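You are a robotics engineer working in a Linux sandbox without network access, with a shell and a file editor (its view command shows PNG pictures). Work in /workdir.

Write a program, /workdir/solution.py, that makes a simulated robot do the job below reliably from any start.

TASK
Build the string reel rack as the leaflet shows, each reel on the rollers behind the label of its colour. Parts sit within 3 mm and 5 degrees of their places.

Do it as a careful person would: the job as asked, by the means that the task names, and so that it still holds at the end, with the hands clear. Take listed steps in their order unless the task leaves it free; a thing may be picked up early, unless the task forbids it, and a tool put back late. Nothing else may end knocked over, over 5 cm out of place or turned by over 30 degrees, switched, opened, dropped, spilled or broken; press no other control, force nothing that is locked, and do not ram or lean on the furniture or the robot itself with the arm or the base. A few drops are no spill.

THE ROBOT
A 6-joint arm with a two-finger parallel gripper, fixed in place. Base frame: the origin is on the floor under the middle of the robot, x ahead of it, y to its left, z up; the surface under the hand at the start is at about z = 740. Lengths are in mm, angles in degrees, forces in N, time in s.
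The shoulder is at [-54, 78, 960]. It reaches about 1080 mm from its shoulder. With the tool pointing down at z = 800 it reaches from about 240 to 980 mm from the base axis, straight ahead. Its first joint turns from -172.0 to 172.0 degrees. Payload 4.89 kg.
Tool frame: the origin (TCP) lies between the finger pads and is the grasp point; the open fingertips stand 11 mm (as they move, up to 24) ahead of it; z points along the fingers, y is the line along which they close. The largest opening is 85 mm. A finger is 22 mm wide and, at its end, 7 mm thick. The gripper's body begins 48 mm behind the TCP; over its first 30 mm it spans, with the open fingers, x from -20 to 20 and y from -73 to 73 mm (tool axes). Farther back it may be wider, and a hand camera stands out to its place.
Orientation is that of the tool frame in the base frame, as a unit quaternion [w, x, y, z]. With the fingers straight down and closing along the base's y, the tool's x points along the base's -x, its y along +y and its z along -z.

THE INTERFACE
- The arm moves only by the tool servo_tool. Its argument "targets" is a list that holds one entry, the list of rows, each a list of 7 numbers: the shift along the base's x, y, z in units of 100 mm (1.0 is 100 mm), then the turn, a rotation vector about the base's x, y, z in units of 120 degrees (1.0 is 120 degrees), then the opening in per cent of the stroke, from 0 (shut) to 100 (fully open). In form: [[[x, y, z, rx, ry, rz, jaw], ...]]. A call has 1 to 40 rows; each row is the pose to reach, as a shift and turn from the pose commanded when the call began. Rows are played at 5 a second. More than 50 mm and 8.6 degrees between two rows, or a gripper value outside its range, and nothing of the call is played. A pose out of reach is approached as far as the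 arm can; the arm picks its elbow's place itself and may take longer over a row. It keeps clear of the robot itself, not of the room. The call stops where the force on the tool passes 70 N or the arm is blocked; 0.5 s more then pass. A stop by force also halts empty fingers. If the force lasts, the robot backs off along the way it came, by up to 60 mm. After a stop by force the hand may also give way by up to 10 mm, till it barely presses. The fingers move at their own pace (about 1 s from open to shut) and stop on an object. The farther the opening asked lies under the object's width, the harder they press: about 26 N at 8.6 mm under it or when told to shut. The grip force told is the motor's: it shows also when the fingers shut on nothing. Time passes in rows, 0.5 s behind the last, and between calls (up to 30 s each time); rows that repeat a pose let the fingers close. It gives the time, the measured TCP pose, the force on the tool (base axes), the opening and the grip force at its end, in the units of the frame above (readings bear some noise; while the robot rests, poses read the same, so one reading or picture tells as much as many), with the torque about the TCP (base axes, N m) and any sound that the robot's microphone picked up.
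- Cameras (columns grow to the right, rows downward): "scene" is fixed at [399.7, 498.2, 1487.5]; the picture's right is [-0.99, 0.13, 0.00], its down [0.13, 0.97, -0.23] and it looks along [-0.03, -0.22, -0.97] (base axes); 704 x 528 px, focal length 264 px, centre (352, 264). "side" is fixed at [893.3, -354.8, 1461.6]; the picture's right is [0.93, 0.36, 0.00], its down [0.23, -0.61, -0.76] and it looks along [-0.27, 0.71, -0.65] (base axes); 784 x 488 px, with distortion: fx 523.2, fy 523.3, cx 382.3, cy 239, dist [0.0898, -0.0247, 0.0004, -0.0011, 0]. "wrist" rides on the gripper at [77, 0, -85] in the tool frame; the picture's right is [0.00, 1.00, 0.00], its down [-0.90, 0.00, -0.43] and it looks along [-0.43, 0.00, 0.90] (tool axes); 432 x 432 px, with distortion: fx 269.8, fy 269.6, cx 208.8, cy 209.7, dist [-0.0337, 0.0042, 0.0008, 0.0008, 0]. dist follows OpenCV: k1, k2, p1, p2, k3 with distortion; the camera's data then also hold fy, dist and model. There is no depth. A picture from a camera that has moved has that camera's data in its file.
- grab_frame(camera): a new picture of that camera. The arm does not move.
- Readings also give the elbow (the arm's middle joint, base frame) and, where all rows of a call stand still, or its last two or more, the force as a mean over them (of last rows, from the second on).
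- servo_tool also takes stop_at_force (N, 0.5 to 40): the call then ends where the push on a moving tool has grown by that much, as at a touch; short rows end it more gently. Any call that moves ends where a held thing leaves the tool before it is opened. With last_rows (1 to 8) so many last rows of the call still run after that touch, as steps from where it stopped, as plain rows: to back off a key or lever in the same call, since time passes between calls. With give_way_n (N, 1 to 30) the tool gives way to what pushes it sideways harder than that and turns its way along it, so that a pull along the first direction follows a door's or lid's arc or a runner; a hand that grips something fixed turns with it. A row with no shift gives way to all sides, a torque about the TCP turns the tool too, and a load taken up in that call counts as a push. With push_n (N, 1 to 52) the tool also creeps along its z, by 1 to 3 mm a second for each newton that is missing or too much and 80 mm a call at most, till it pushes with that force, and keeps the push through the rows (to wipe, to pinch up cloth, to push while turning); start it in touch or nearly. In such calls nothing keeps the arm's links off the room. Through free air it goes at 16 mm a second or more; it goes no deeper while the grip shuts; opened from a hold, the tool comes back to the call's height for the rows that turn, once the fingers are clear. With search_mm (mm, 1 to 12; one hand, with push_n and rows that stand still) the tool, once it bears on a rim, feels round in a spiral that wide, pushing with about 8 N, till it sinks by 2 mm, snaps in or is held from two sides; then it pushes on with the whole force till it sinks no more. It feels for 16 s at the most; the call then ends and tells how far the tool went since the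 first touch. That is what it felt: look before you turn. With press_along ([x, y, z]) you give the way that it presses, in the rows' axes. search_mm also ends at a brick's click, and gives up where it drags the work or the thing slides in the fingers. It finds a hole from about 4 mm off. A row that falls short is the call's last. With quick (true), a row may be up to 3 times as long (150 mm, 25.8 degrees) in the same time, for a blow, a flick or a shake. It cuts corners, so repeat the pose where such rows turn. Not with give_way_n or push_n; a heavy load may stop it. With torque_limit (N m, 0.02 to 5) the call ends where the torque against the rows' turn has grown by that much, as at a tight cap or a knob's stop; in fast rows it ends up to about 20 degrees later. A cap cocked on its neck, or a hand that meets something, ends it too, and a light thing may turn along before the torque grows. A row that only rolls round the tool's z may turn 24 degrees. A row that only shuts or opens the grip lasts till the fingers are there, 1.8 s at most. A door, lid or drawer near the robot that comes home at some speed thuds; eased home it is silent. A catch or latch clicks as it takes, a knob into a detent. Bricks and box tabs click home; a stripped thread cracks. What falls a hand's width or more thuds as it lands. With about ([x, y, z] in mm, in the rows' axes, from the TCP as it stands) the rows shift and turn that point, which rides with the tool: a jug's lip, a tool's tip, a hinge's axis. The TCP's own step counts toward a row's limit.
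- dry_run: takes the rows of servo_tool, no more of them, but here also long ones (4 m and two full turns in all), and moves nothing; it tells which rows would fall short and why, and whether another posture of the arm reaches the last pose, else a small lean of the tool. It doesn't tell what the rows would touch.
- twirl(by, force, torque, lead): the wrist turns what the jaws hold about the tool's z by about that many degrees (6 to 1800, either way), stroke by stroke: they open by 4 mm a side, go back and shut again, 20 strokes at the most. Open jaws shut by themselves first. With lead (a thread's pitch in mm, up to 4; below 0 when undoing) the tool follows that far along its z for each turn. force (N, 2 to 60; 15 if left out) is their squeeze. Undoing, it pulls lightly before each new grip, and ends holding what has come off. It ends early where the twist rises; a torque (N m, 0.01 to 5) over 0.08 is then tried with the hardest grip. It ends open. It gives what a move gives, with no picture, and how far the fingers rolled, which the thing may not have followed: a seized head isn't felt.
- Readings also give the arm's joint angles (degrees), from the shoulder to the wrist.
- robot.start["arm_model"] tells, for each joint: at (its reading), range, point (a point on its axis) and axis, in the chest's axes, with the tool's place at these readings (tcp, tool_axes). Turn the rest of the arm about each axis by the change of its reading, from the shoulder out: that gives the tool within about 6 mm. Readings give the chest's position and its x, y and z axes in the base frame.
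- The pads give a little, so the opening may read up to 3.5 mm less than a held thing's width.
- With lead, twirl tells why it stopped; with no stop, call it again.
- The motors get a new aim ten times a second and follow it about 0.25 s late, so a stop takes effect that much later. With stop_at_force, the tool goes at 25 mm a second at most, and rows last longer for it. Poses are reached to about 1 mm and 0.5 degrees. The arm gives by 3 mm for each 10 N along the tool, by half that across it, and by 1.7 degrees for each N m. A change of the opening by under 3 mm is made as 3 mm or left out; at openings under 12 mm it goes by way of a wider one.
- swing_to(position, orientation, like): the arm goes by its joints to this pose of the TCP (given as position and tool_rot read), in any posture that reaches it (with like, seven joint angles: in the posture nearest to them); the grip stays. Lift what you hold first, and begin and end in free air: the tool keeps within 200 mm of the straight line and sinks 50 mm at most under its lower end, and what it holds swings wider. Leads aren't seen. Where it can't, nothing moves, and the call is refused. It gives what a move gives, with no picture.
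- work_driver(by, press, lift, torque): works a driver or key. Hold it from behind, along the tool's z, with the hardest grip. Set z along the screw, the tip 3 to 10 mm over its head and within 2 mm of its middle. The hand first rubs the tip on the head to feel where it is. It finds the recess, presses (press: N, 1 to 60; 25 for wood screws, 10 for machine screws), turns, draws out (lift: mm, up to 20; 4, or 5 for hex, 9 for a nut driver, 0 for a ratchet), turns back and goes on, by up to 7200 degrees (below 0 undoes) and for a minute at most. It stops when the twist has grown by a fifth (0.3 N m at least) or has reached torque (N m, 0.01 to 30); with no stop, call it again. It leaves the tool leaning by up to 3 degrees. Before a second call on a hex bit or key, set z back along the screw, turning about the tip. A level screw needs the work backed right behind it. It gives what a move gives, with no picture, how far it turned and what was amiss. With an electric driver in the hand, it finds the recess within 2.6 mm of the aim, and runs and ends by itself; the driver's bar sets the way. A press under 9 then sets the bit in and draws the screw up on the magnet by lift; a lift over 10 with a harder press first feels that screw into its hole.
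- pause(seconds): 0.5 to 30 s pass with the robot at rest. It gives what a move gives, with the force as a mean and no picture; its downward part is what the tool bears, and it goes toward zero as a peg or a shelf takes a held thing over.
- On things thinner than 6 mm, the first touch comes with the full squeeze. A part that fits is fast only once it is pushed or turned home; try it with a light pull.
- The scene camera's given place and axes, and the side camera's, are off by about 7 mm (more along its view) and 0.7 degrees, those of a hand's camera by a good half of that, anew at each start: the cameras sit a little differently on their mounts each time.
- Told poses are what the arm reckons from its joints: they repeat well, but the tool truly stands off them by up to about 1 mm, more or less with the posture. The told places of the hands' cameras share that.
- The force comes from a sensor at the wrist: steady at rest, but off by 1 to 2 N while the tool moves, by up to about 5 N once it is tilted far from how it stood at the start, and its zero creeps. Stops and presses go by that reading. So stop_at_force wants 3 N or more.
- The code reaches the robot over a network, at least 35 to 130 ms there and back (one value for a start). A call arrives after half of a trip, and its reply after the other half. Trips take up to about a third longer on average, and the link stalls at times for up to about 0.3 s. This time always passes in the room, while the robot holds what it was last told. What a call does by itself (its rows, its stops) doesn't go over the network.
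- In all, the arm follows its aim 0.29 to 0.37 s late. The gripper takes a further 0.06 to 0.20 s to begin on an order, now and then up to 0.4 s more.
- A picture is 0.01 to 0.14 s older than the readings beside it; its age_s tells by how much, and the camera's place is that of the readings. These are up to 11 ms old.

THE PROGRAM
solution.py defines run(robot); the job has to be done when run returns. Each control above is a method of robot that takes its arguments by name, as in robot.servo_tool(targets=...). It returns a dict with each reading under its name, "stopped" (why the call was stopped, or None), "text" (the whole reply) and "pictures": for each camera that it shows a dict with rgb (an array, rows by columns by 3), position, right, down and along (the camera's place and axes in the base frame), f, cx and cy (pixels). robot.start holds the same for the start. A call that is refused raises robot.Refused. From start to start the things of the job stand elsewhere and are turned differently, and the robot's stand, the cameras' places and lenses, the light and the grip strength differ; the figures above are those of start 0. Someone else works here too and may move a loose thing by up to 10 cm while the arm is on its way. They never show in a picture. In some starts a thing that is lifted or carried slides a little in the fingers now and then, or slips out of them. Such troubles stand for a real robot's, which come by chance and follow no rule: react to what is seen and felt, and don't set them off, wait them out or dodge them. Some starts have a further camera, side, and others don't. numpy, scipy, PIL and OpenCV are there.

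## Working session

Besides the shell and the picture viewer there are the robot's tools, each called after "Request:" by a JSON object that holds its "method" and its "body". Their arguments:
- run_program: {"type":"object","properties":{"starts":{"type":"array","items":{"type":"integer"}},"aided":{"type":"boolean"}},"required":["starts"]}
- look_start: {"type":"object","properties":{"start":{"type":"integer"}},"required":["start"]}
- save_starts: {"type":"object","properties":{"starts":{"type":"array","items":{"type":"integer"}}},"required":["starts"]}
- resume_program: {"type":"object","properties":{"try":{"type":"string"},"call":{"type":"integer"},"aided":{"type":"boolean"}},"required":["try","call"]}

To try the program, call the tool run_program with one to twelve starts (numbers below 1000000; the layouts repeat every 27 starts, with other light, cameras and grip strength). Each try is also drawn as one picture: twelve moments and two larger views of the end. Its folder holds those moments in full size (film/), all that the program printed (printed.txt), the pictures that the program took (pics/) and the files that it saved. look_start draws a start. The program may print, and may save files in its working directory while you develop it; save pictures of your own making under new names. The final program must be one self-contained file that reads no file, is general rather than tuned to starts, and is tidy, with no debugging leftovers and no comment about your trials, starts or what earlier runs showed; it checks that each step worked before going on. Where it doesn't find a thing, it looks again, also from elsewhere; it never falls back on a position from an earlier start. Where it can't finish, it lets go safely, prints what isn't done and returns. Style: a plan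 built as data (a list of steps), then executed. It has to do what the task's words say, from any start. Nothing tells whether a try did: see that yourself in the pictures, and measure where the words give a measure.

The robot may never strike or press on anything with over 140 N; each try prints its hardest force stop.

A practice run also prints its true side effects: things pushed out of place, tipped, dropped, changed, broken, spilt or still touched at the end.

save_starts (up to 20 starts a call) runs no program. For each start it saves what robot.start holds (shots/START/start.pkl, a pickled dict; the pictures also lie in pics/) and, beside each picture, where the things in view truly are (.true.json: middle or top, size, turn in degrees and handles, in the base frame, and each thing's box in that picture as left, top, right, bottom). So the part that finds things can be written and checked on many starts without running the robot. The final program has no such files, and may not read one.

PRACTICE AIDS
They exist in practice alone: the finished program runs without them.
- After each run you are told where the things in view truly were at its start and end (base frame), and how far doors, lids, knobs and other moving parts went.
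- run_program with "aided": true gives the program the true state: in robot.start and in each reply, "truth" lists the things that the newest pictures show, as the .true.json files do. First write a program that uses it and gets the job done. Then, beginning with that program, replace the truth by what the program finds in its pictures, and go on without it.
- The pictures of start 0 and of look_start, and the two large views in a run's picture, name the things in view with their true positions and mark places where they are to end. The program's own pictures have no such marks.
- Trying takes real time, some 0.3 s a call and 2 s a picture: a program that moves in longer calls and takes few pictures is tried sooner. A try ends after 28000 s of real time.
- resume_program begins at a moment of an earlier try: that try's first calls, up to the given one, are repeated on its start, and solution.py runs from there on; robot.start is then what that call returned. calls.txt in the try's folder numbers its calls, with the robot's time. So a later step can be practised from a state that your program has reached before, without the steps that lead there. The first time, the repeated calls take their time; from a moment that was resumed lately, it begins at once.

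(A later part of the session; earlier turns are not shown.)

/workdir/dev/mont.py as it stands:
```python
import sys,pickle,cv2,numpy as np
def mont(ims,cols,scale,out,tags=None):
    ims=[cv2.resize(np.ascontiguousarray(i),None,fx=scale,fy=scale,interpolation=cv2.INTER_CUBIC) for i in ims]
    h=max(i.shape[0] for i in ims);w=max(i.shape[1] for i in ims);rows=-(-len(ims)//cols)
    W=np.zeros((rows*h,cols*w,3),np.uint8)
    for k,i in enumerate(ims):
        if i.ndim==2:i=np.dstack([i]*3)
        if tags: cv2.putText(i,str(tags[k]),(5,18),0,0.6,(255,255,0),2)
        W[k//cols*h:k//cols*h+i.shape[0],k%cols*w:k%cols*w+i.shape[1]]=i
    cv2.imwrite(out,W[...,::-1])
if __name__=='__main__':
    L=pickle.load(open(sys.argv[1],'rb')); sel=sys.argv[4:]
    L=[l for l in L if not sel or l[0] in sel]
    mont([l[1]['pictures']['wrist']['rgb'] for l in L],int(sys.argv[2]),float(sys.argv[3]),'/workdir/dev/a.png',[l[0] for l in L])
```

```bash
cd /workdir && cat src/20_kit.py src/30_vision.py
```

```text
# ---------------------------------------------------------------- the kit
# Every part is gripped across its y. The base's origin is on its top, midway between its pins.

BASE_HEIGHT, SLOT_DEPTH, PIN_HEIGHT = 22.0, 12.0, 24.0
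SLOTS, BAYS, PINS, NOTCHES = (-81, -27, 27, 81), (-54, 0, 54), (-116, 116), (-35, 35)
LABEL_Y = -84.0
DIVIDER_TOP = 60 - SLOT_DEPTH
ROLLER_LEVEL = DIVIDER_TOP - 10
REEL_LEVEL = ROLLER_LEVEL + np.sqrt(66 ** 2 - 35.6 ** 2)
SHOULDER, TENON_TOP = 168.0, 186.0


def base_shape():
    pins = [Solid((x - 4, -4, 0), (x + 4, 4, PIN_HEIGHT), 2) for x in PINS]
    eyelets = [Solid((x - 6, -73, 0), (x + 6, -70, 22)) for x in BAYS]
    shape = Shape(Solid((-135, -92, -BASE_HEIGHT), (135, 70, 0)), *pins, *eyelets)
    shape.loop(rectangle(-135, 135, -91.9, 70.1, 0), Z)
    for x in SLOTS:
        shape.loop(rectangle(x - 8.7, x + 8.7, -55.6, 55.6, 0)[::-1], Z, RECESS)
    for x in PINS:
        shape.circle(np.array([x, 0, PIN_HEIGHT]), Z, 3.0, MARK)
    return shape


def divider_shape():
    teeth = [Solid((a, -8, 0), (b, 8, 30)) for a, b in ((-55, -41.6), (-28.4, 28.4), (41.6, 55))]
    shape = Shape(Solid((-55, -8, -30), (55, 8, 14)), *teeth)
    half = [(55, -30), (55, 30), (44, 30), (41.6, 26), (41.6, 14), (28.4, 14), (28.4, 26), (26, 30)]
    profile = half + [(-x, z) for x, z in half[::-1]]
    shape.prism([(x, -8, z) for x, z in profile], -Y, 16)
    return shape


def roller_shape():
    caps = [Solid((side * 90.5, -10, -10), (side * 96.5, 10, 10), 0) for side in (-1, 1)]
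    shape = Shape(Solid((-90.5, -6, -6), (90.5, 6, 6), 0), *caps)
    shape.cylinders(*shape.solids)
    return shape


def reel_shape():
    flanges = [Solid((-60, side * 12, -60), (60, side * 15, 60), 1) for side in (-1, 1)]
    shape = Shape(Solid((-55, -12, -55), (55, 12, 55), 1), *flanges)
    shape.cylinders(*flanges)
    return shape


def upright_shape():
    shape = Shape(Solid((-10, -10, 0), (10, 10, SHOULDER), 2), Solid((-5, -5, SHOULDER), (5, 5, TENON_TOP - 3), 2))
    shape.cylinders(shape.solids[0])
    shape.limbed.append(shape.solids[1])
    shape.circle(SHOULDER * Z, Z, 5.1, MARK)
    shape.circle(TENON_TOP * Z, Z, 3.5, MARK)
    return shape


def bar_shape():
    shape = Shape(Solid((-130, -12, -7), (130, 12, 7)))
    shape.prism(rectangle(-130, 130, -12, 12, 7), Z, 14)
    for x, side in itertools.product(PINS, (-1, 1)):
        shape.circle(np.array([x, 0, 7 * side]), side * Z, 5.7, MARK)
    return shape


def leaflet_shape():
    lean = shift(0, -96.5, 5) @ turn(60 * X)
    shape = Shape(Solid((-210, 0, -3), (210, 300, 0), pose=lean), Solid((-205, 30, 0), (205, 96, 170)))
    shape.loop(carry(lean, rectangle(-210, 210, 0, 300, 0)), lean[:3, 2], MARK)
    return shape


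def fingertip(opening):
    """How far the fingertips stand ahead of the TCP."""
    return np.sqrt(57.5 ** 2 - (opening / 2 - 5.7) ** 2) - 33


def link(a, b, width, thickness):
    """A bar of the gripper's linkage between two points (y, z) of the tool frame."""
    way = np.subtract(b, a)
    return Solid((-width / 2, -thickness / 2, -thickness / 2), (width / 2, norm(way) + thickness / 2, thickness / 2),
                 pose=shift(0, *a) @ turn(bearing(way) * X))


@functools.lru_cache(maxsize=None)
def hand_shape(opening):
    """The gripper and its camera in the tool frame."""
    inner, tip = opening / 2, fingertip(opening)
    crank = np.radians(32.6) - np.arcsin((inner - 5.7) / 57.5)
    knuckle = np.array([30.6 + 31.8 * np.cos(crank), -83.5 + 31.8 * np.sin(crank)])
    solids = [Solid((-20, -38, -90), (20, 38, -62)), Solid((-38, -38, -240), (38, 38, -80), 2),
              Solid((-57, -18, -130), (-37, 18, -85)), Solid((37, -8, -135), (70, 8, -108)),
              Solid((64, -22, -125), (102, 22, -80))]
    for side in (-1, 1):
        mirror = np.array([side, 1])
        joint, heel = mirror * (inner + 7.5, tip - 44.5), mirror * (inner + 25.5, tip - 51)
        solids += [Solid((-11, side * inner, tip - 38), (11, side * (inner + 7.5), tip)),
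                   Solid((-8, side * inner, tip - 38), (8, side * (inner + 14), tip - 12)),
                   link(joint, heel, 27, 13), link(mirror * (13.2, -77.5), joint, 39, 12),
                   link(mirror * knuckle, heel, 27, 13), link(mirror * (30.6, -83.5), mirror * knuckle, 27, 13)]
    return Shape(*solids)


@dataclass(eq=False)
class Kind:
    """A sort of thing: its model, the turns that leave it the same, and how it is handled."""
    name: str
    shape: Shape
    colour: str
    spin_axis: int = None       # the axis that it is round about
    flips: tuple = ()           # axes about which half a turn changes nothing
    width: float = 0.0          # across the grip
    lift: float = 0.0           # straight up, till it is free of where it was kept
    engage: float = 0.0         # how far above its seat it meets the rack

    def likenesses(self, step=15):
        flips = [np.eye(4)] + [turn(180 * axis) for axis in self.flips]
        if self.spin_axis is None:
            return flips
        return [turn(angle * np.eye(3)[self.spin_axis]) @ flip for angle in range(0, 360, step) for flip in flips]


BASE = Kind("base", base_shape(), "brown")
LEAFLET = Kind("leaflet", leaflet_shape(), "white")
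DIVIDER = Kind("divider", divider_shape(), "black", None, (Z,), 16, 70, SLOT_DEPTH)
ROLLER = Kind("roller", roller_shape(), "steel", 0, (Z,), 12, 40, 20)
UPRIGHT = Kind("upright", upright_shape(), "yellow", 2, (), 20, 70, PIN_HEIGHT)
BAR = Kind("top bar", bar_shape(), "brown", None, (X, Y, Z), 24, 40, TENON_TOP - SHOULDER)
REELS = {colour: Kind(f"{colour} reel", reel_shape(), colour, 1, (Z,), 30, 75, 14)
         for colour in ("teal", "orange", "purple")}
KIT = {BASE: 1, LEAFLET: 1, **{reel: 1 for reel in REELS.values()}, UPRIGHT: 2, BAR: 1, DIVIDER: 4, ROLLER: 2}


@dataclass(eq=False)
class Thing:
    kind: Kind
    pose: np.ndarray
    seat: np.ndarray = None     # its pose on the base, once it is built in

    @property
    def centre(self):
        return carry(self.pose, self.kind.shape.centre)

    @property
    def skin(self):
        return carry(self.pose, self.kind.shape.skin)


# ---------------------------------------------------------------- seeing

SWELL = 1.0


class Mount:
    """How the wrist camera truly sits, relative to the place that its pictures tell."""

    def __init__(self):
        self.error = np.eye(4)


def told_pose(picture):
    axes = np.column_stack([picture["right"], picture["down"], picture["along"]])
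    return pose_of(picture["position"], Rotation.from_matrix(axes).as_matrix())


def sample(image, pixels, interpolation=cv2.INTER_LINEAR):
    """The image at a two-dimensional array of pixel positions."""
    columns, rows = (np.ascontiguousarray(pixels[..., i], np.float32) for i in (0, 1))
    return cv2.remap(image, columns, rows, interpolation)


class View:
    """A wrist picture without distortion, and which of its pixels the hand leaves free."""

    def __init__(self, picture, tool, opening, mount):
        self.told, self.tool, self.mount = told_pose(picture), tool, mount
        self.focal = np.array([picture["f"], picture.get("fy", picture["f"])])
        self.middle = np.array([picture["cx"], picture["cy"]])
        lens = np.array([[self.focal[0], 0, self.middle[0]], [0, self.focal[1], self.middle[1]], [0, 0, 1]])
        rgb = np.asarray(picture["rgb"], np.float32)
        maps = cv2.initUndistortRectifyMap(lens, np.asarray(picture.get("dist", np.zeros(5)), float), None, lens,
                                           rgb.shape[1::-1], cv2.CV_32FC1)
        self.rgb = cv2.remap(rgb, *maps, cv2.INTER_CUBIC, borderMode=cv2.BORDER_REPLICATE).clip(0, 255)
        covered = np.zeros(rgb.shape[:2], np.uint8)
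        for solid in hand_shape(round(opening)).solids:
            points = carry(tool, solid.skin(50))
            if carry(inv(self.pose), points)[:, 2].min() > 5:
                cv2.fillConvexPoly(covered, cv2.convexHull(self.project(points).astype(np.int32)), 1)
        covered[[0, -1]] = covered[:, [0, -1]] = 1
        self.free = 1 - cv2.dilate(covered, np.ones((9, 9), np.uint8))

    @property
    def pose(self):
        return self.told @ self.mount.error

    def project(self, points):
        local = carry(inv(self.pose), points)
        return local[..., :2] / np.maximum(local[..., 2:], 1) * self.focal + self.middle

    def shows(self, points, others=()):
        """Which of the points are in the picture and hidden by neither the hand nor the other things."""
        if not len(points):
            return np.zeros(0, bool)
        shown = sample(self.free, self.project(points)[None], cv2.INTER_NEAREST)[0] > 0
        eye = spot(self.pose)
        rays = unit(points - eye)
        for thing in others:
            near = shown & (norm(np.cross(rays, thing.centre - eye), axis=1) < thing.kind.shape.radius + 3)
            if near.any():
                local = inv(thing.pose)
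                shown[near] = ~thing.kind.shape.hides(carry(local, points[near]), carry(local, eye), 1.5)
        return shown


@dataclass
class Matches:
    """Model points, and the picture's edges that were found across them."""
    points: np.ndarray
    normals: np.ndarray
    pixels: np.ndarray
    found: np.ndarray
    sorts: np.ndarray

    def misses(self, view, motion=np.eye(4)):
        return ((self.pixels - view.project(carry(motion, self.points))) * self.normals).sum(axis=1)


def match_edges(view, thing, others, reach):
    """Looks for the thing's edges up to reach pixels from where they should be."""
    points, tangents, outward, sorts = thing.kind.shape.contour(carry(inv(thing.pose), spot(view.pose)))
    shown = view.shows(carry(thing.pose, points), others)
    points, tangents, outward, sorts = points[shown], tangents[shown], outward[shown], sorts[shown]
    if not len(points):
        return Matches(points, np.zeros((0, 2)), np.zeros((0, 2)), np.zeros(0, bool), sorts)
    pixels, ahead, outside = (view.project(carry(thing.pose, p)) for p in (points, points + tangents, points + outward))
    along = unit(ahead - pixels)
    normals = along[:, ::-1] * (1, -1)
    normals *= np.where(((outside - pixels) * normals).sum(axis=1) < 0, -1, 1)[:, None]
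    offsets = np.arange(-reach - 1, reach + 1.01, 0.5)
    across = pixels[:, None] + offsets[:, None] * normals[:, None]
    profile = np.mean([sample(view.rgb, across + k * along[:, None], cv2.INTER_CUBIC) for k in (-1.2, 0, 1.2)], axis=0)
    change, offsets = profile[:, 2:] - profile[:, :-2], offsets[2:-2]
    brighter_outside = np.where(sorts == RECESS, -1, (sorts == OUTLINE) * (thing.kind.colour == "black"))
    slope = norm(change, axis=2) * (change.sum(axis=2) * brighter_outside[:, None] >= 0)
    before, here, after = slope[:, :-2], slope[:, 1:-1], slope[:, 2:]
    contrast = here / (norm(profile[:, 2:-2], axis=2) + 60)
    merit = contrast * (here >= before) * (here >= after) * np.exp(-0.5 * (offsets / reach) ** 2)
    best = np.arange(len(points)), merit.argmax(axis=1)
    bend = np.minimum(before[best] - 2 * here[best] + after[best], -1e-6)
    offset = offsets[best[1]] + np.clip(0.25 * (before[best] - after[best]) / bend, -0.5, 0.5)
    return Matches(carry(thing.pose, points), normals, pixels + offset[:, None] * normals, merit[best] > 0.035, sorts)


def pixel_gradients(view, points, normals):
    """How many pixels along its normal each point's image goes per mm along the base's axes."""
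    local = carry(inv(view.pose), points)
    flat = normals * view.focal / local[:, 2:]
    return np.column_stack([flat, -(flat * local[:, :2]).sum(axis=1) / local[:, 2]]) @ view.pose[:3, :3].T


def twist_gradients(points, gradients, frame):
    """The same per mm and per degree of a twist in the given frame."""
    gradients = gradients @ frame[:3, :3]
    return np.hstack([gradients, np.radians(np.cross(carry(inv(frame), points), gradients))])


@dataclass
class Fit:
    motion: np.ndarray          # takes the things from where they were thought to be to where they are
    support: float              # the share of their edges that the pictures bear out
    samples: int


def fit_edges(things, views, others, frame, leeway, reaches=(6, 4, 2.5, 1.5), calibrate=False):
    """Moves the things as one body till their edges lie on the pictures'.

    leeway tells how far they may be off along and about the frame's axes. With calibrate, the
    camera's mount is corrected too.
    """
    mount = views[0].mount
    first_error = mount.error
    stiffness = 1 / np.array([*leeway, *np.repeat((5, 0.7) if calibrate else (1e-5, 1e-5), 3), SWELL]) ** 2
    state, motion = np.zeros(13), np.eye(4)

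    def match(reach):
        moved = [Thing(thing.kind, motion @ thing.pose) for thing in things]
        return [(view, match_edges(view, thing, [t for t in moved if t is not thing] + list(others), reach))
                for view in views for thing in moved]

    for reach in reaches:
        matched, undo = match(reach), inv(motion)
        for softness in (reach / 2, reach / 3, reach / 4):
            curvature, pull = np.diag(stiffness), -stiffness * state
            for view, matches in matched:
                points, misses = carry(motion @ undo, matches.points), matches.misses(view, motion @ undo)
                misses -= state[12] * (matches.sorts == OUTLINE)
                gradients = pixel_gradients(view, points, matches.normals)
                rows = np.hstack([twist_gradients(points, gradients, frame @ shift(*state[:3])),
                                  -twist_gradients(points, gradients, view.pose), (matches.sorts == OUTLINE)[:, None]])
                weights = matches.found / (1 + (misses / softness) ** 2) ** 2
                curvature += rows.T @ (rows * weights[:, None])
                pull += rows.T @ (weights * misses)
            state += np.linalg.solve(curvature, pull)
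            motion = frame @ twist(state[:6]) @ inv(frame)
            if calibrate:
                mount.error = first_error @ twist(state[6:12])
    borne_out = np.concatenate([(matches.found & (abs(matches.misses(view)) < 1))[matches.sorts != CREASE]
                                for view, matches in match(2.5)])
    trace('swell', state[12])
    return Fit(motion, borne_out.sum() / max(len(borne_out), 1), len(borne_out))
```

```bash
cd /workdir && cat src/50_arm.py src/60_grips.py
```

```text
# ---------------------------------------------------------------- moving

DOWN = turn(180 * Y)
CAMERA_IN_TOOL = np.array([77.0, 0.0, -85.0])
CAMERA_LEAN = 25.5


def tool_pose(position, yaw, pitch=0.0):
    """The tool points down, its camera looks toward the yaw; pitch swings the fingers that way."""
    return pose_of(position) @ turn(yaw * Z) @ turn(-pitch * Y) @ DOWN


class Arm:
    def __init__(self, robot):
        self.robot = robot
        self._read(robot.start)
        self.aim, self.jaw = self.pose, FULL_OPENING
        model = robot.start["arm_model"]
        first, shoulder, _, elbow, wrist, _, flange = np.array(model["point"])
        sideways, outward, tcp = np.array(model["axis"][1]), -np.array(model["axis"][5]), np.array(model["tcp"])
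        self.root = first + robot.start["chest position"]
        self.span = norm(np.cross(elbow - shoulder, sideways)) + norm(np.cross(wrist - elbow, sideways))
        self.side_offset, self.wrist_offset = (flange - first) @ sideways, (flange - wrist) @ outward
        self.tool_length = (wrist - tcp) @ np.cross(outward, sideways)

    def _read(self, reply):
        w, x, y, z = reply["tool_rot"]
        self.pose = pose_of(reply["position"], Rotation.from_quat([x, y, z, w]).as_matrix())
        self.opening, self.force = reply["grip_width"], np.array(reply["wrist_force"])

    def posture(self, pose):
        """The reach that is to spare at a pose, and the angles of the first and the last joint."""
        hub = spot(pose) - self.tool_length * pose[:3, 2] - self.root
        first = bearing(hub) - np.degrees(np.arcsin(min(1, self.side_offset / norm(hub[:2]))))
        sideways = turn(first * Z)[:3, 1]
        outward = unit(np.cross(pose[:3, 2], sideways))
        stretch = norm(hub - self.wrist_offset * outward - self.side_offset * sideways)
        return self.span - stretch, first, bearing((-outward @ pose[:3, 0], outward @ pose[:3, 1]))

    def reaches(self, pose, spare=10):
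        left, _, last = self.posture(pose)
        return spare <= left < self.span - 230 and abs(last) < 160

    def drawn_in(self, pose):
        """The pose, brought toward the robot as far as it takes to be within reach."""
        inward = unit((self.root - spot(pose)) * (1, 1, 0))
        for _ in range(20):
            lacking = 8 - self.posture(pose)[0]
            if lacking < 0.1:
                break
            pose = pose_of(lacking * inward) @ pose
        return pose

    def _coordinates(self, pose):
        """Position, yaw and lean; the yaw is counted so that the last joint never passes its stop."""
        upright = aligning(pose[:3, 2], -Z) @ pose
        _, first, last = self.posture(pose)
        yaw = first - last + wrap(bearing(-upright[:3, 0]) - first + last)
        return np.array([*spot(pose), yaw, *turn_vector(turn(-yaw * Z) @ pose @ DOWN)])

    def line(self, start, goal, step=45.0):
        """Rows from one pose to the next."""
        a, b = self._coordinates(start), self._coordinates(goal)
        count = int(np.ceil(max(norm((b - a)[:3]) / step, norm((b - a)[3:]) / 8, 1)))
        return [pose_of(c[:3]) @ turn(c[3] * Z) @ turn(c[4:]) @ DOWN for c in np.linspace(a, b, count + 1)[1:]]

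    def play(self, poses, jaw=None, **options):
        """Plays the poses as rows. Gives the reason if the arm was stopped."""
        self.jaw = self.jaw if jaw is None else jaw
        for first in range(0, len(poses), 40):
            steps = [np.round([*(spot(pose) - spot(self.aim)) / 100, *turn_vector(pose @ inv(self.aim)) / 120], 3)
                     for pose in poses[first:first + 40]]
            rows = [step.tolist() + [float(100 * self.jaw / FULL_OPENING)] for step in steps]
            reply = self.robot.servo_tool(targets=[rows], **options)
            self._read(reply)
            self.aim = pose_of(spot(self.aim) + 100 * steps[-1][:3], (turn(120 * steps[-1][3:]) @ self.aim)[:3, :3])
            if "row's line" in (reply["stopped"] or ""):
                way = unit(steps[-1][:3])
                self.aim = pose_of(way * (way @ (spot(self.pose) - spot(self.aim)))) @ self.aim
            elif reply["stopped"] or "push_n" in options:
                self.aim = self.pose
            if reply["stopped"]:
                return reply["stopped"]
        return None

    def move(self, *goals, step=45.0, rest=0, **options):
        poses = [self.aim]
        for goal in goals:
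            poses += self.line(poses[-1], goal, step)
        return self.play(poses[1:] + poses[-1:] * rest, **options)

    def ascent(self, pose, level):
        """Poses from this one up to a level, as straight as the reach allows."""
        rise = max(level - pose[2, 3], 0)
        return [self.drawn_in(shift(z=z) @ pose) for z in np.linspace(0, rise, 1 + int(np.ceil(rise / 40)))]

    def travel(self, goal, level, jaw=None):
        """Goes up to the level, across, and down to the goal."""
        return self.move(*self.ascent(self.aim, level)[1:], *self.ascent(goal, level)[::-1], jaw=jaw, rest=2)

    def set_jaw(self, opening):
        return self.play([self.aim] * 2, jaw=opening)

    def settle(self, goal, points, tolerance=0.35):
        """Brings points of the tool frame finely over their places at the goal.

        The motors leave out very small steps, so the last row changes every coordinate distinctly.
        """
        wanted, errors = goal, []
        for attempt in range(8):
            side = (-1) ** attempt
            aside = pose_of(spot(wanted) + (2.6 * side, 2.6 * side, 6), (turn(np.full(3, 1.25 * side)) @ wanted)[:3, :3])
            stopped = self.play(self.line(self.aim, aside, 15) + [aside, wanted, wanted])
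            if stopped:
                return stopped
            miss = (carry(self.pose, points) - carry(goal, points))[:, :2]
            trace("settle", np.round(miss, 2).tolist())
            if norm(miss, axis=1).max() < tolerance + 0.03 * attempt:
                break
            errors.append([*(spot(self.pose) - spot(wanted)), *turn_vector(self.pose @ inv(wanted))])
            bias = np.sum(errors, axis=0) / (len(errors) + 2)
            wanted = pose_of(spot(goal) - bias[:3], (turn(-bias[3:]) @ goal)[:3, :3])
        return None


# ---------------------------------------------------------------- choosing grips

def grip_at(kind, point, yaw, pitch, depth):
    """The tool's pose on a part, with the fingertips this depth past a point of the part."""
    return tool_pose(point, yaw, pitch) @ shift(z=depth - fingertip(kind.width))


def usual_grips(kind):
    """Grips on a part that stands as it will in the rack, each with how little it is liked."""
    leans = (0, -10, 10, -20, 20)
    if kind is DIVIDER:
        for yaw, pitch, x, z in itertools.product((0, 180), leans + (-30, 30, -40), (0, -8, 8, -16, 16), (13, 21)):
            yield abs(pitch) / 8 + abs(x) / 6 + (z - 13) / 3, grip_at(kind, (x, 0, z), yaw, pitch, 11)
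    elif kind is ROLLER:
        for (yaw, side), pitch, x in itertools.product(((0, -1), (180, 1)), leans[:3], (3, 51)):
            yield abs(pitch) / 5 + x / 8, grip_at(kind, (side * x, 0, 0), yaw, pitch, 7.5 - abs(pitch) / 5)
    elif kind is BAR:
        for (yaw, side), pitch, x in itertools.product(((0, -1), (180, 1)), leans, (32, 45)):
            yield abs(pitch) / 5 + x / 8, grip_at(kind, (side * x, 0, 0), yaw, pitch, 8)
    elif kind is UPRIGHT:
        for yaw, pitch in itertools.product(range(0, 360, 15), leans):
            yield abs(pitch) / 3, grip_at(kind, (0, 0, 145), yaw, pitch, 16)
    else:
        for yaw, pitch, round_rim in itertools.product((0, 180), leans + (-30, 30), (0, -15, 15, -30, 30)):
            yield abs(pitch) / 10 + abs(round_rim) / 8, grip_at(kind, turn(round_rim * Y)[:3, 2] * 44, yaw, pitch, 13)


def clearance(points, things):
    """The least distance from the points to the things, as far as it is under 60 mm."""
    least = 60.0
    for thing in things:
        near = points[norm(points - thing.centre, axis=1) < thing.kind.shape.radius + least]
        if len(near):
            least = min(least, thing.kind.shape.distance(carry(inv(thing.pose), near)).min())
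    return least


def swept_clearance(points, poses, things):
    return clearance(np.vstack([carry(pose, points) for pose in poses]), things)


def roomiest(choices, room_of, ample=8.0):
    """The best of (dislike, choice) pairs when lack of room counts against them. None if all collide."""
    best, best_cost = None, np.inf
    for dislike, choice in sorted(choices, key=lambda pair: pair[0]):
        if dislike >= best_cost:
            break
        room = room_of(choice)
        cost = dislike + 30 * (max(ample - room, 0) / ample) ** 2
        if room > -1 and cost < best_cost:
            best, best_cost = choice, cost
            trace("choice", round(dislike, 1), round(room, 1))
    return best


def righted(kind, pose):
    """Among the poses in which the thing looks the same, the one whose z points most nearly up."""
    if kind.spin_axis in (0, 1):
        axis = pose[:3, kind.spin_axis]
        up = np.cross(axis, np.cross(Z, axis))
        spin = bearing((pose[:3, 2] @ up, np.cross(pose[:3, 2], up) @ axis))
        return pose @ turn(spin * np.eye(3)[kind.spin_axis])
    return max((pose @ like for like in kind.likenesses(360)), key=lambda same: round(same[2, 2], 3))
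```

```bash
cd /workdir && cat src/70_build.py dev/hooks.py dev/rp.py dev/show.py
```

```text
# ---------------------------------------------------------------- building

STANDING = (8, 8, 4, 0.5, 0.5, 5)
ON_TABLE = (5, 5, 0.3, 0.05, 0.05, 2)
IN_HAND = (4, 0.5, 4, 0.3, 4, 0.3)


class Builder:
    def __init__(self, robot):
        self.robot, self.arm, self.mount = robot, Arm(robot), Mount()
        self.things, self.held, self.in_hand = [], None, None
        self.base = None
        self.labels = {"teal": -54, "orange": 0, "purple": 54}

    def look(self):
        picture = self.robot.grab_frame(camera="wrist")["pictures"]["wrist"]
        view = View(picture, self.arm.pose, self.arm.opening, self.mount)
        if self.held:
            self.held.pose = view.tool @ self.in_hand
        record(self, view, picture)
        return view

    def besides(self, *things):
        return [thing for thing in self.things if thing not in things]

    @property
    def rack(self):
        return [self.base] + [thing for thing in self.things if thing.seat is not None]

    def bulk(self, opening):
        """Points on the hand and on what it holds, in the tool frame."""
        skin = hand_shape(round(opening)).skin
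        return np.vstack([skin, carry(self.in_hand, self.held.kind.shape.skin)]) if self.held else skin

    def go(self, goal, jaw=None):
        arm, others = self.arm, self.besides(self.held)
        bulk = self.bulk(max(arm.opening, jaw or 0))
        level = max(arm.aim[2, 3], goal[2, 3])
        while level < TABLE + 480:
            way = arm.line(arm.ascent(arm.aim, level)[-1], arm.ascent(goal, level)[-1], 30)
            if swept_clearance(bulk[::3], way, others) > 30:
                break
            level += 25
        stopped = arm.travel(goal, level, jaw)
        if stopped:
            raise Setback(f"the arm was stopped on its way: {stopped}")

    def look_at(self, point, distance=300, yaw=None, pitch=-10):
        yaw = bearing(point) if yaw is None else yaw
        pose = tool_pose((0, 0, 0), yaw, pitch)
        sight = turn(yaw * Z)[:3, :3] @ turn(-(pitch + CAMERA_LEAN - 8) * Y)[:3, :3] @ -Z
        for extra in range(0, 300, 30):
            goal = self.arm.drawn_in(pose_of(point - (distance + extra) * sight - carry(pose, CAMERA_IN_TOOL)) @ pose)
            if clearance(carry(goal, self.bulk(FULL_OPENING)), self.besides(self.held)) > 30:
                break
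        self.go(goal, None if self.held else FULL_OPENING)
        return self.look()

    def survey(self):
        self.things = truth_things(self.robot)
        self.base = next(t for t in self.things if t.kind is BASE)
        views = []
        for direction, radius, yaw in ((5, 720, 0), (25, 640, 0), (45, 560, 0), (62, 640, 0), (52, 760, 0)):
            self.go(self.arm.drawn_in(turn(direction * Z) @ tool_pose((radius, 0, TABLE + 400), yaw, -8)), FULL_OPENING)
            views.append(self.look())
        for swing, pitch in ((-110, -5), (-20, -20), (70, 5)):
            views.append(self.look_at(self.base.centre, 290, bearing(self.base.centre) + swing, pitch))
        fit = fit_edges([self.base], views, self.besides(self.base), self.base.pose, (8, 8, .3, .05, .05, 3),
                        (8, 6, 4, 2.5, 1.5, 1.5), calibrate=True)
        self.base.pose = fit.motion @ self.base.pose
        trace("calibrated", fit.support, fit.samples, spot(self.mount.error), turn_vector(self.mount.error))

    def refit(self, things, view, frame, leeway, what=""):
        fit = fit_edges(things, [view], self.besides(*things), frame, leeway)
        d = inv(frame) @ fit.motion @ frame
        trace("fit", what, round(fit.support, 2), fit.samples, spot(d), turn_vector(d))
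        for thing in things:
            thing.pose = fit.motion @ thing.pose
        return fit

    def see_rack(self, view):
        resync(self, self.base)
        for thing in self.rack[1:]:
            thing.pose = self.base.pose @ thing.seat
        return self.refit(self.rack, view, self.base.pose, ON_TABLE, "rack")

    def see_held(self, view):
        part, frame = self.held, view.tool @ shift(z=10)
        leeway = (4, 0.5, 4, 0.3, 0.1, 0.3) if part.kind is not UPRIGHT else (2, 0.5, 4, 1, 1, 0.01)
        fits = []
        for slide in (0, 5, 10, 15):
            fit = fit_edges([Thing(part.kind, shift(z=-slide) @ part.pose)], [view], self.besides(part), frame, leeway)
            fits.append((fit.support - slide / 500, fit.samples, fit.motion @ shift(z=-slide)))
        support, samples, motion = max(fits, key=lambda f: f[0])
        d = inv(frame) @ motion @ frame
        part.pose = motion @ part.pose
        self.in_hand = inv(view.tool) @ part.pose
        trace("fit held", np.round([f[0] for f in fits], 2), samples, spot(d), turn_vector(d), "centre", carry(inv(view.tool), part.centre))

    def plan_grip(self, parts):
        arm, choices = self.arm, []
        for part in parts:
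            part.pose = righted(part.kind, part.pose)
            for dislike, grip in usual_grips(part.kind):
                tool = part.pose @ grip
                if arm.reaches(tool) and arm.reaches(shift(z=part.kind.lift) @ tool) and tool[2, 2] < -0.6:
                    dislike += abs(arm.posture(tool)[2]) / 90
                    choices += [(dislike + extra, (part, grip, part.kind.width + gap)) for extra, gap in ((0, 14), (3, 7))]

        def room_of(choice):
            part, grip, opening = choice
            way = [arm.drawn_in(shift(z=z) @ part.pose @ grip) for z in (0, 15, 40, 70, 100, 140, 180)]
            return swept_clearance(hand_shape(opening).skin, way, self.besides(part))

        choice = roomiest(choices, room_of)
        if choice is None:
            raise Setback(f"no room to grip the {parts[0].kind.name}")
        return choice

    def pick(self, kind):
        arm = self.arm
        for thing in self.things:
            if thing.seat is None:
                resync(self, thing)
        part, grip, opening = self.plan_grip([t for t in self.things if t.kind is kind and t.seat is None])
        self.go(arm.drawn_in(shift(z=65) @ part.pose @ grip), opening)
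        view = self.look()
        if resync(self, part):
            raise Setback("moved")
        self.refit([part], view, pose_of(part.centre), (3, 3, 1, .3, .3, 2), "part")
        tool = righted(kind, part.pose) @ grip
        arm.move(arm.drawn_in(shift(z=45) @ tool))
        stopped = arm.move(tool, step=5, stop_at_force=5)
        if stopped:
            arm.move(shift(z=60) @ arm.aim)
            raise Setback("the fingers met something")
        arm.set_jaw(0)
        trace("gripped", arm.opening, arm.force)
        if not -4 < arm.opening - kind.width < 2:
            arm.set_jaw(opening)
            raise Setback("missed")
        self.held, self.in_hand = part, turn(turn_vector(inv(arm.pose) @ tool) * Y) @ inv(grip)
        stopped = arm.move(shift(z=kind.lift) @ arm.aim, step=12)
        trace("lifted", arm.opening, arm.force)
        if stopped:
            raise Setback(stopped)

    def plan_placing(self, seat):
        arm, kind, choices = self.arm, self.held.kind, []
        for like in kind.likenesses(5 if kind in REELS.values() else 15):
            tool = self.base.pose @ seat @ like @ inv(self.in_hand)
            lean = angle_between(tool[:3, 2], -Z)
            if lean < 50 and arm.reaches(tool) and arm.reaches(shift(z=kind.engage + 30) @ tool):
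                dislike = lean / 5 + abs(arm.posture(tool)[2]) / 90
                if kind is UPRIGHT:
                    dislike += (angle_between(tool[:3, 0], self.base.pose[:3, :3] @ spot(seat)) / 50) ** 2
                choices.append((dislike, seat @ like))

        def room_of(target):
            way = [shift(z=z) @ self.base.pose @ target @ inv(self.in_hand) for z in (0, 20, 50, 90, 140)]
            return swept_clearance(hand_shape(kind.width + 8).skin, way, self.besides(self.held))

        target = roomiest(choices, room_of)
        if target is None:
            raise Setback(f"no room to set the {kind.name} in")
        return target

    def place(self, seat):
        arm, part, kind = self.arm, self.held, self.held.kind
        target = self.plan_placing(seat)

        def goal(height=0.0):
            return shift(z=height) @ self.base.pose @ target @ inv(self.in_hand)

        rack_top = max(thing.skin[:, 2].max() for thing in self.rack)
        high = rack_top + 20 - carry(self.base.pose @ target, kind.shape.skin)[:, 2].min()
        self.go(arm.drawn_in(goal(high)))
        view = self.look()
        self.see_held(view)
        self.see_rack(view)
        if high > kind.engage + 70:
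            arm.move(arm.drawn_in(goal(high)), goal(kind.engage + 20), step=30, rest=2)
            view = self.look()
            self.see_held(view)
            self.see_rack(view)
        ends = {DIVIDER: [(-55, 0, -30), (55, 0, -30)], ROLLER: [(-85, 0, 0), (85, 0, 0)],
                BAR: [(x, 0, 0) for x in PINS]}.get(kind, [(0, 0, 0)])
        arm.move(goal(kind.engage + 20))
        arm.settle(goal(kind.engage + 2.5), carry(self.in_hand, ends), 0.35 if kind in (DIVIDER, UPRIGHT, BAR) else 0.7)
        before = spot(arm.pose) - spot(goal())
        stopped = arm.move(goal(-5), step=2.5, stop_at_force=10 if kind in (DIVIDER, UPRIGHT, BAR) else 5)
        height = arm.pose[2, 3] - goal()[2, 3]
        trace("inserted", kind.name, bool(stopped), "before", before @ arm.pose[:3, :3], "after", (spot(arm.pose) - spot(goal())) @ arm.pose[:3, :3], arm.force)
        if height > 3:
            stopped = arm.play([arm.aim] * 2, push_n=8, search_mm=2, press_along=[0, 0, -1])
            trace("searched", stopped, (spot(arm.pose) - spot(goal())) @ arm.pose[:3, :3], arm.force)
            stopped = arm.move(shift(z=goal(-4)[2, 3] - arm.aim[2, 3]) @ arm.aim, step=2.5, stop_at_force=6)
            trace("inserted2", stopped, (spot(arm.pose) - spot(goal())) @ arm.pose[:3, :3], arm.force)
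        arm.set_jaw(kind.width + 8)
        self.held, part.seat = None, seat
        part.pose = self.base.pose @ seat
        arm.move(arm.drawn_in(shift(z=60) @ arm.aim), step=15)
        view = self.look_at(carry(self.base.pose, (0, 0, 30)), 290)
        self.see_rack(view)

    def let_go(self):
        if self.held:
            self.arm.set_jaw(self.held.kind.width + 10)
            self.held = None


PLAN = ([(DIVIDER, shift(x, 0, DIVIDER_TOP - 30) @ turn(90 * Z)) for x in SLOTS]
        + [(ROLLER, shift(0, y, ROLLER_LEVEL)) for y in NOTCHES]
        + [(reel, shift(x, 0, REEL_LEVEL) @ turn(90 * Z)) for reel, x in zip(REELS.values(), BAYS)]
        + [(UPRIGHT, shift(x)) for x in PINS] + [(BAR, shift(z=SHOULDER + 7))])


def run(robot):
    builder = Builder(robot)
    builder.survey()
    for kind, seat in PLAN:
        for attempt in range(3):
            trace("== step", kind.name, spot(seat))
            try:
                builder.pick(kind)
                builder.place(seat)
                break
            except Setback as setback:
                print("SETBACK", setback)
                builder.let_go()
                builder.look_at(spot(builder.arm.pose) * (1, 1, 0) + (0, 0, TABLE), 380)


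# ================= development hooks
import pickle as _pickle, time as _time, traceback as _tb
np.set_printoptions(suppress=True, precision=2, linewidth=200)
_LOG = {"views": [], "calls": []}
_OUT = []
_STATE = {}

def trace(*a):
    _OUT.append(f"[{len(_LOG['calls'])}] " + " ".join(str(round(x, 2) if isinstance(x, float) else x) for x in a))

def _flush():
    if _STATE.get("b") is not None and _LOG["views"] and "after" not in _LOG["views"][-1]:
        b = _STATE["b"]
        _LOG["views"][-1]["after"] = [(t.kind.name, t.pose.copy(), t.seat is not None, t is b.held) for t in b.things]

def record(b, view, picture):
    _STATE["b"] = b
    _LOG["views"].append(dict(picture={k: v for k, v in picture.items() if k != "rgb"}, png=cv2.imencode(".png", np.asarray(picture["rgb"]))[1],
        tool=view.tool, opening=b.arm.opening, call=len(_LOG["calls"]), truth=b.robot.truth,
        before=[(t.kind.name, t.pose.copy(), t.seat is not None, t is b.held) for t in b.things]))
    trace("view", len(_LOG["views"]) - 1)

def truth_thing(t):
    n, c, yaw = t["name"], np.array(t["centre"]), t.get("yaw", 0)
    P = lambda a: pose_of(c) @ turn((yaw + a) * Z)
    if n == "reel rack base": return Thing(BASE, P(0) @ shift(0, 11, -1))
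    if n == "black divider": return Thing(DIVIDER, P(90) @ turn(t["tilt"] * X))
    if n == "steel roller": return Thing(ROLLER, P(90))
    if n == "yellow upright": return Thing(UPRIGHT, P(0) @ shift(z=-93))
    if n == "wooden top bar": return Thing(BAR, P(0) @ turn(t["tilt"] * X))
    if n == "reel rack leaflet": return Thing(LEAFLET, P(0) @ shift(z=-133))
    if "string reel" in n: return Thing(REELS[n.split()[0]], P(0))

def truth_things(robot):
    return [x for x in map(truth_thing, robot.truth) if x]

def resync(b, thing):
    same = [t for t in truth_things(b.robot) if t.kind is thing.kind]
    if not any(t.kind is LEAFLET for t in b.things): b.things += [t for t in truth_things(b.robot) if t.kind is LEAFLET]
    if not same or min(norm(t.centre - thing.centre) for t in same) < 4: return False
    rest = [t for t in b.things if t.kind is thing.kind and t is not thing]
    new = max(same, key=lambda t: min([norm(t.centre - o.centre) for o in rest] + [1e3]))
    trace("RESYNC", thing.kind.name, thing.centre, new.centre); thing.pose = new.pose
    return True

class _Robot:
    def __init__(s, r):
        s.r, s.start, s.Refused, s.truth = r, r.start, r.Refused, r.start.get("truth")
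    def __getattr__(s, name):
        def call(**kw):
            _flush()
            r = getattr(s.r, name)(**kw)
            old, s.truth = s.truth, r.get("truth", s.truth)
            _LOG["calls"].append((name, kw, {k: v for k, v in r.items() if k not in ("pictures", "wrist", "scene", "side")}))
            extra = [l for l in r["text"].split("\n") if l.split(":")[0] not in ("time_s", "position", "tool_rot", "wrist_force", "ft_torque", "grip_width", "grasp_force", "joint angles", "elbow", "chest position", "chest axes", "taken", "truth", "mean force") and not l.startswith("joints allow")]
            if extra: trace("TEXT", extra)
            if old and s.truth and "position" in r:
                for t in s.truth:
                    if all(o["name"] != t["name"] or norm(np.subtract(o["centre"], t["centre"])) > 1.8 for o in old) and any(o["name"] == t["name"] for o in old):
                        w, x, y, z = r["tool_rot"]
                        rel = Rotation.from_quat([x, y, z, w]).inv().apply(np.subtract(t["centre"], r["position"]))
                        trace("   true", t["name"], t["centre"], t.get("yaw"), t.get("tilt"), "in tool", rel.round(1), "w", r["grip_width"])
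            return r
        return call

_run = run
_print = print
def print(*a):
    trace("PRINT", *a); _print(*a)

def run(robot):
    t0 = _time.time(); r = _Robot(robot)
    try:
        _run(r)
    except Exception:
        _print(_tb.format_exc()); trace(_tb.format_exc())
    finally:
        _flush()
        if _STATE.get("b") is not None: _LOG["mount"] = _STATE["b"].mount.error
        _LOG["start"] = {k: v for k, v in robot.start.items() if k not in ("scene", "side", "wrist", "pictures")}
        _LOG["start"]["pictures"] = {"wrist": robot.start["pictures"]["wrist"]} if "wrist" in robot.start["pictures"] else {}
        _pickle.dump(_LOG, open("log.pkl", "wb")); open("trace.txt", "w").write("\n".join(_OUT) + "\n")
        _print("real", round(_time.time() - t0), "cpu", round(_time.process_time()))
import sys,pickle,cv2,numpy as np
sys.path.insert(0,'/workdir/dev')
import sol
from sol import *
print=sol._print
from mont import mont
KINDS={k.name:k for k in KIT}
def load(run):
    import glob
    L=pickle.load(open(glob.glob(f'/workdir/runs/{run}*/log.pkl')[0],'rb'))
    m=Mount(); m.error=L.get('mount',np.eye(4)).copy(); L['m']=m
    return L
def view(L,i):
    v=L['views'][i]; p=dict(v['picture']); p['rgb']=cv2.imdecode(v['png'],1)
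    return View(p,v['tool'],v['opening'],L['m'])
def things(L,i,key='after'):
    v=L['views'][i]; out=[]
    for n,p,s,h in v.get(key,v['before']):
        t=Thing(KINDS[n],p.copy()); t.seated=s; t.held=h; out.append(t)
    return out
def true_things(L,i):
    return [x for x in map(sol.truth_thing,L['views'][i]['truth']) if x]
def overlay(v,ts,scale=3,box=None,gain=1.0):
    im=cv2.resize((255*(v.rgb/255)**(1/gain)).astype(np.uint8),None,fx=scale,fy=scale,interpolation=cv2.INTER_CUBIC)
    for t in ts:
        m=match_edges(v,t,[o for o in ts if o is not t],2.5)
        if not len(m.points): continue
        for p,q,f in zip(v.project(m.points),m.pixels,m.found):
            P=tuple(int(x) for x in np.round(((p+.5)*scale-.5)*16)); Q=tuple(int(x) for x in np.round(((q+.5)*scale-.5)*16))
            cv2.circle(im,P,16,(255,0,0) if f else (255,0,255),-1,cv2.LINE_AA,4)
            if f: cv2.circle(im,Q,12,(0,255,0),-1,cv2.LINE_AA,4)
    if box: im=im[int(box[1]*scale):int(box[3]*scale),int(box[0]*scale):int(box[2]*scale)]
    return im
def save(im,name='a'): cv2.imwrite(f'/workdir/dev/{name}.png',im[...,::-1])
from rp import *
# show.py scale cols run:ids ...
ims=[];tags=[]
for a in sys.argv[3:]:
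    r,ids=a.split(':'); L=load(r)
    for part in ids.split(','):
        lo,_,hi=part.partition('-')
        for i in range(int(lo),min(int(hi or lo)+1,len(L['views']))):
            ims.append(cv2.imdecode(L['views'][i]['png'],1)); tags.append(f'{r} {i}')
mont(ims,int(sys.argv[2]),float(sys.argv[1]),'/workdir/dev/a.png',tags)
```

```bash
cd /workdir/dev && python3 show.py 0.9 4 010_start11:0-7 010_start17:0-7 && cat px.py tab2.py
```

```text
from rp import *
import glob,collections
runs=[r.split('/')[-1] for r in sorted(glob.glob('../runs/008*')+glob.glob('../runs/009*')+glob.glob('../runs/010*'))]
rng=np.random.default_rng(0); D=[]
names=['black','steel','yellow','teal','orange','purple','brown','white','wood','table','bar','lteal','lorange','lpurple']
for ri,r in enumerate(runs):
    L=load(r)
    for i in range(8):
        v=view(L,i); ts=things(L,7); tr=[t for j in range(8) for t in L['views'][j]['truth']]
        if not any(t.kind is LEAFLET for t in ts): ts+=[sol.truth_thing(t) for t in tr if 'leaflet' in t['name']][:1]
        im=cv2.GaussianBlur(v.rgb,(0,0),0.7); lum=im.mean(2); bg=cv2.morphologyEx(cv2.medianBlur(lum.astype(np.uint8),7),cv2.MORPH_CLOSE,np.ones((61,61),np.uint8))
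        def add(n,P,oth):
            P=P[v.shows(P,oth)]
            if len(P):
                P=P[rng.permutation(len(P))[:150]]; q=v.project(P)[None]; c=sample(im,q)[0]; b=sample(bg,q)[0]
                D.append(np.column_stack([np.full(len(P),ri),np.full(len(P),i),np.full(len(P),names.index(n)),c,b]))
        U=lambda lo,hi:rng.uniform(lo,hi,(200,3))
        for t in ts:
            o=[x for x in ts if x is not t]; k=t.kind
            if k is DIVIDER and t.pose[2,2]>.9: add('black',carry(t.pose,U((-50,-4,-26),(50,4,10))[:60]),o)
            if k is ROLLER: add('steel',carry(t.pose,U((-85,-3,-1),(85,3,1))[:80]),o)
            if k is UPRIGHT: add('yellow',carry(t.pose,U((-4,-4,5),(4,4,130))[:80]),o)
            if k is BAR and t.pose[2,2]>.99: add('bar',carry(t.pose,U((-100,-8,6),(100,8,7))),o)
            if k is BASE:
                add('brown',carry(t.pose,U((-130,-65,0),(130,66,0))),o)
                for n,x in zip(('lteal','lorange','lpurple'),BAYS): add(n,carry(t.pose,U((x-22,-89,0),(x+22,-79,0))[:40]),o)
                P=U((-300,-300,0),(300,300,0))+(*t.centre[:2],740); 
            if k is LEAFLET: add('white',carry(t.pose@k.shape.solids[0].pose,U((-200,-140,1),(200,140,1))),o)
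            if k in REELS.values():
                a=rng.uniform(-.9,.9,150); add(k.colour,carry(t.pose,np.column_stack([56*np.sin(a),rng.uniform(-11,11,150),56*np.cos(a)])),o)
        pb=[t for t in tr if t['name']=='rack parts board'][0]; B=pose_of([*pb['centre'][:2],748])@turn(pb['yaw']*Z)
        add('wood',carry(B,U((-130,-145,0),(130,145,0))),ts)
        add('table',carry(B,np.vstack([U((-450,-215,-8),(170,-180,-8)),U((145,-150,-8),(200,300,-8))[:60],U((-500,165,-8),(200,260,-8))])),ts)
np.save('px.npy',np.vstack(D))
import json,pickle,numpy as np
def truth(s):
    T={}
    for c in ['scene','side','wrist']:
        try: t=json.load(open(f'/workdir/shots/{s}/pics/000_{c}.true.json'))['things']
        except: continue
        for x in t: T.setdefault((x['name'],tuple(x['centre'])),x)
    return [T[k] for k in sorted(T)]
if __name__=='__main__':
  for s in range(27):
    out=[]
    for x in truth(s):
        n={'black divider':'D','orange string reel':'O','purple string reel':'P','teal string reel':'T','rack parts board':'pb','reel board':'rb','reel rack base':'BASE','steel roller':'R','wooden top bar':'bar','yellow upright':'U'}.get(x['name'],x['name'])
        if n in('rb','T'):continue
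        c=x['centre']
        out.append(f"{n}({c[0]:.0f},{c[1]:.0f}"+(f",{c[2]:.0f}" if n in('D','bar') else '')+(f";{x['yaw']:.0f}" if n not in 'UO' else '')+")")
    print(s,' '.join(out))
```

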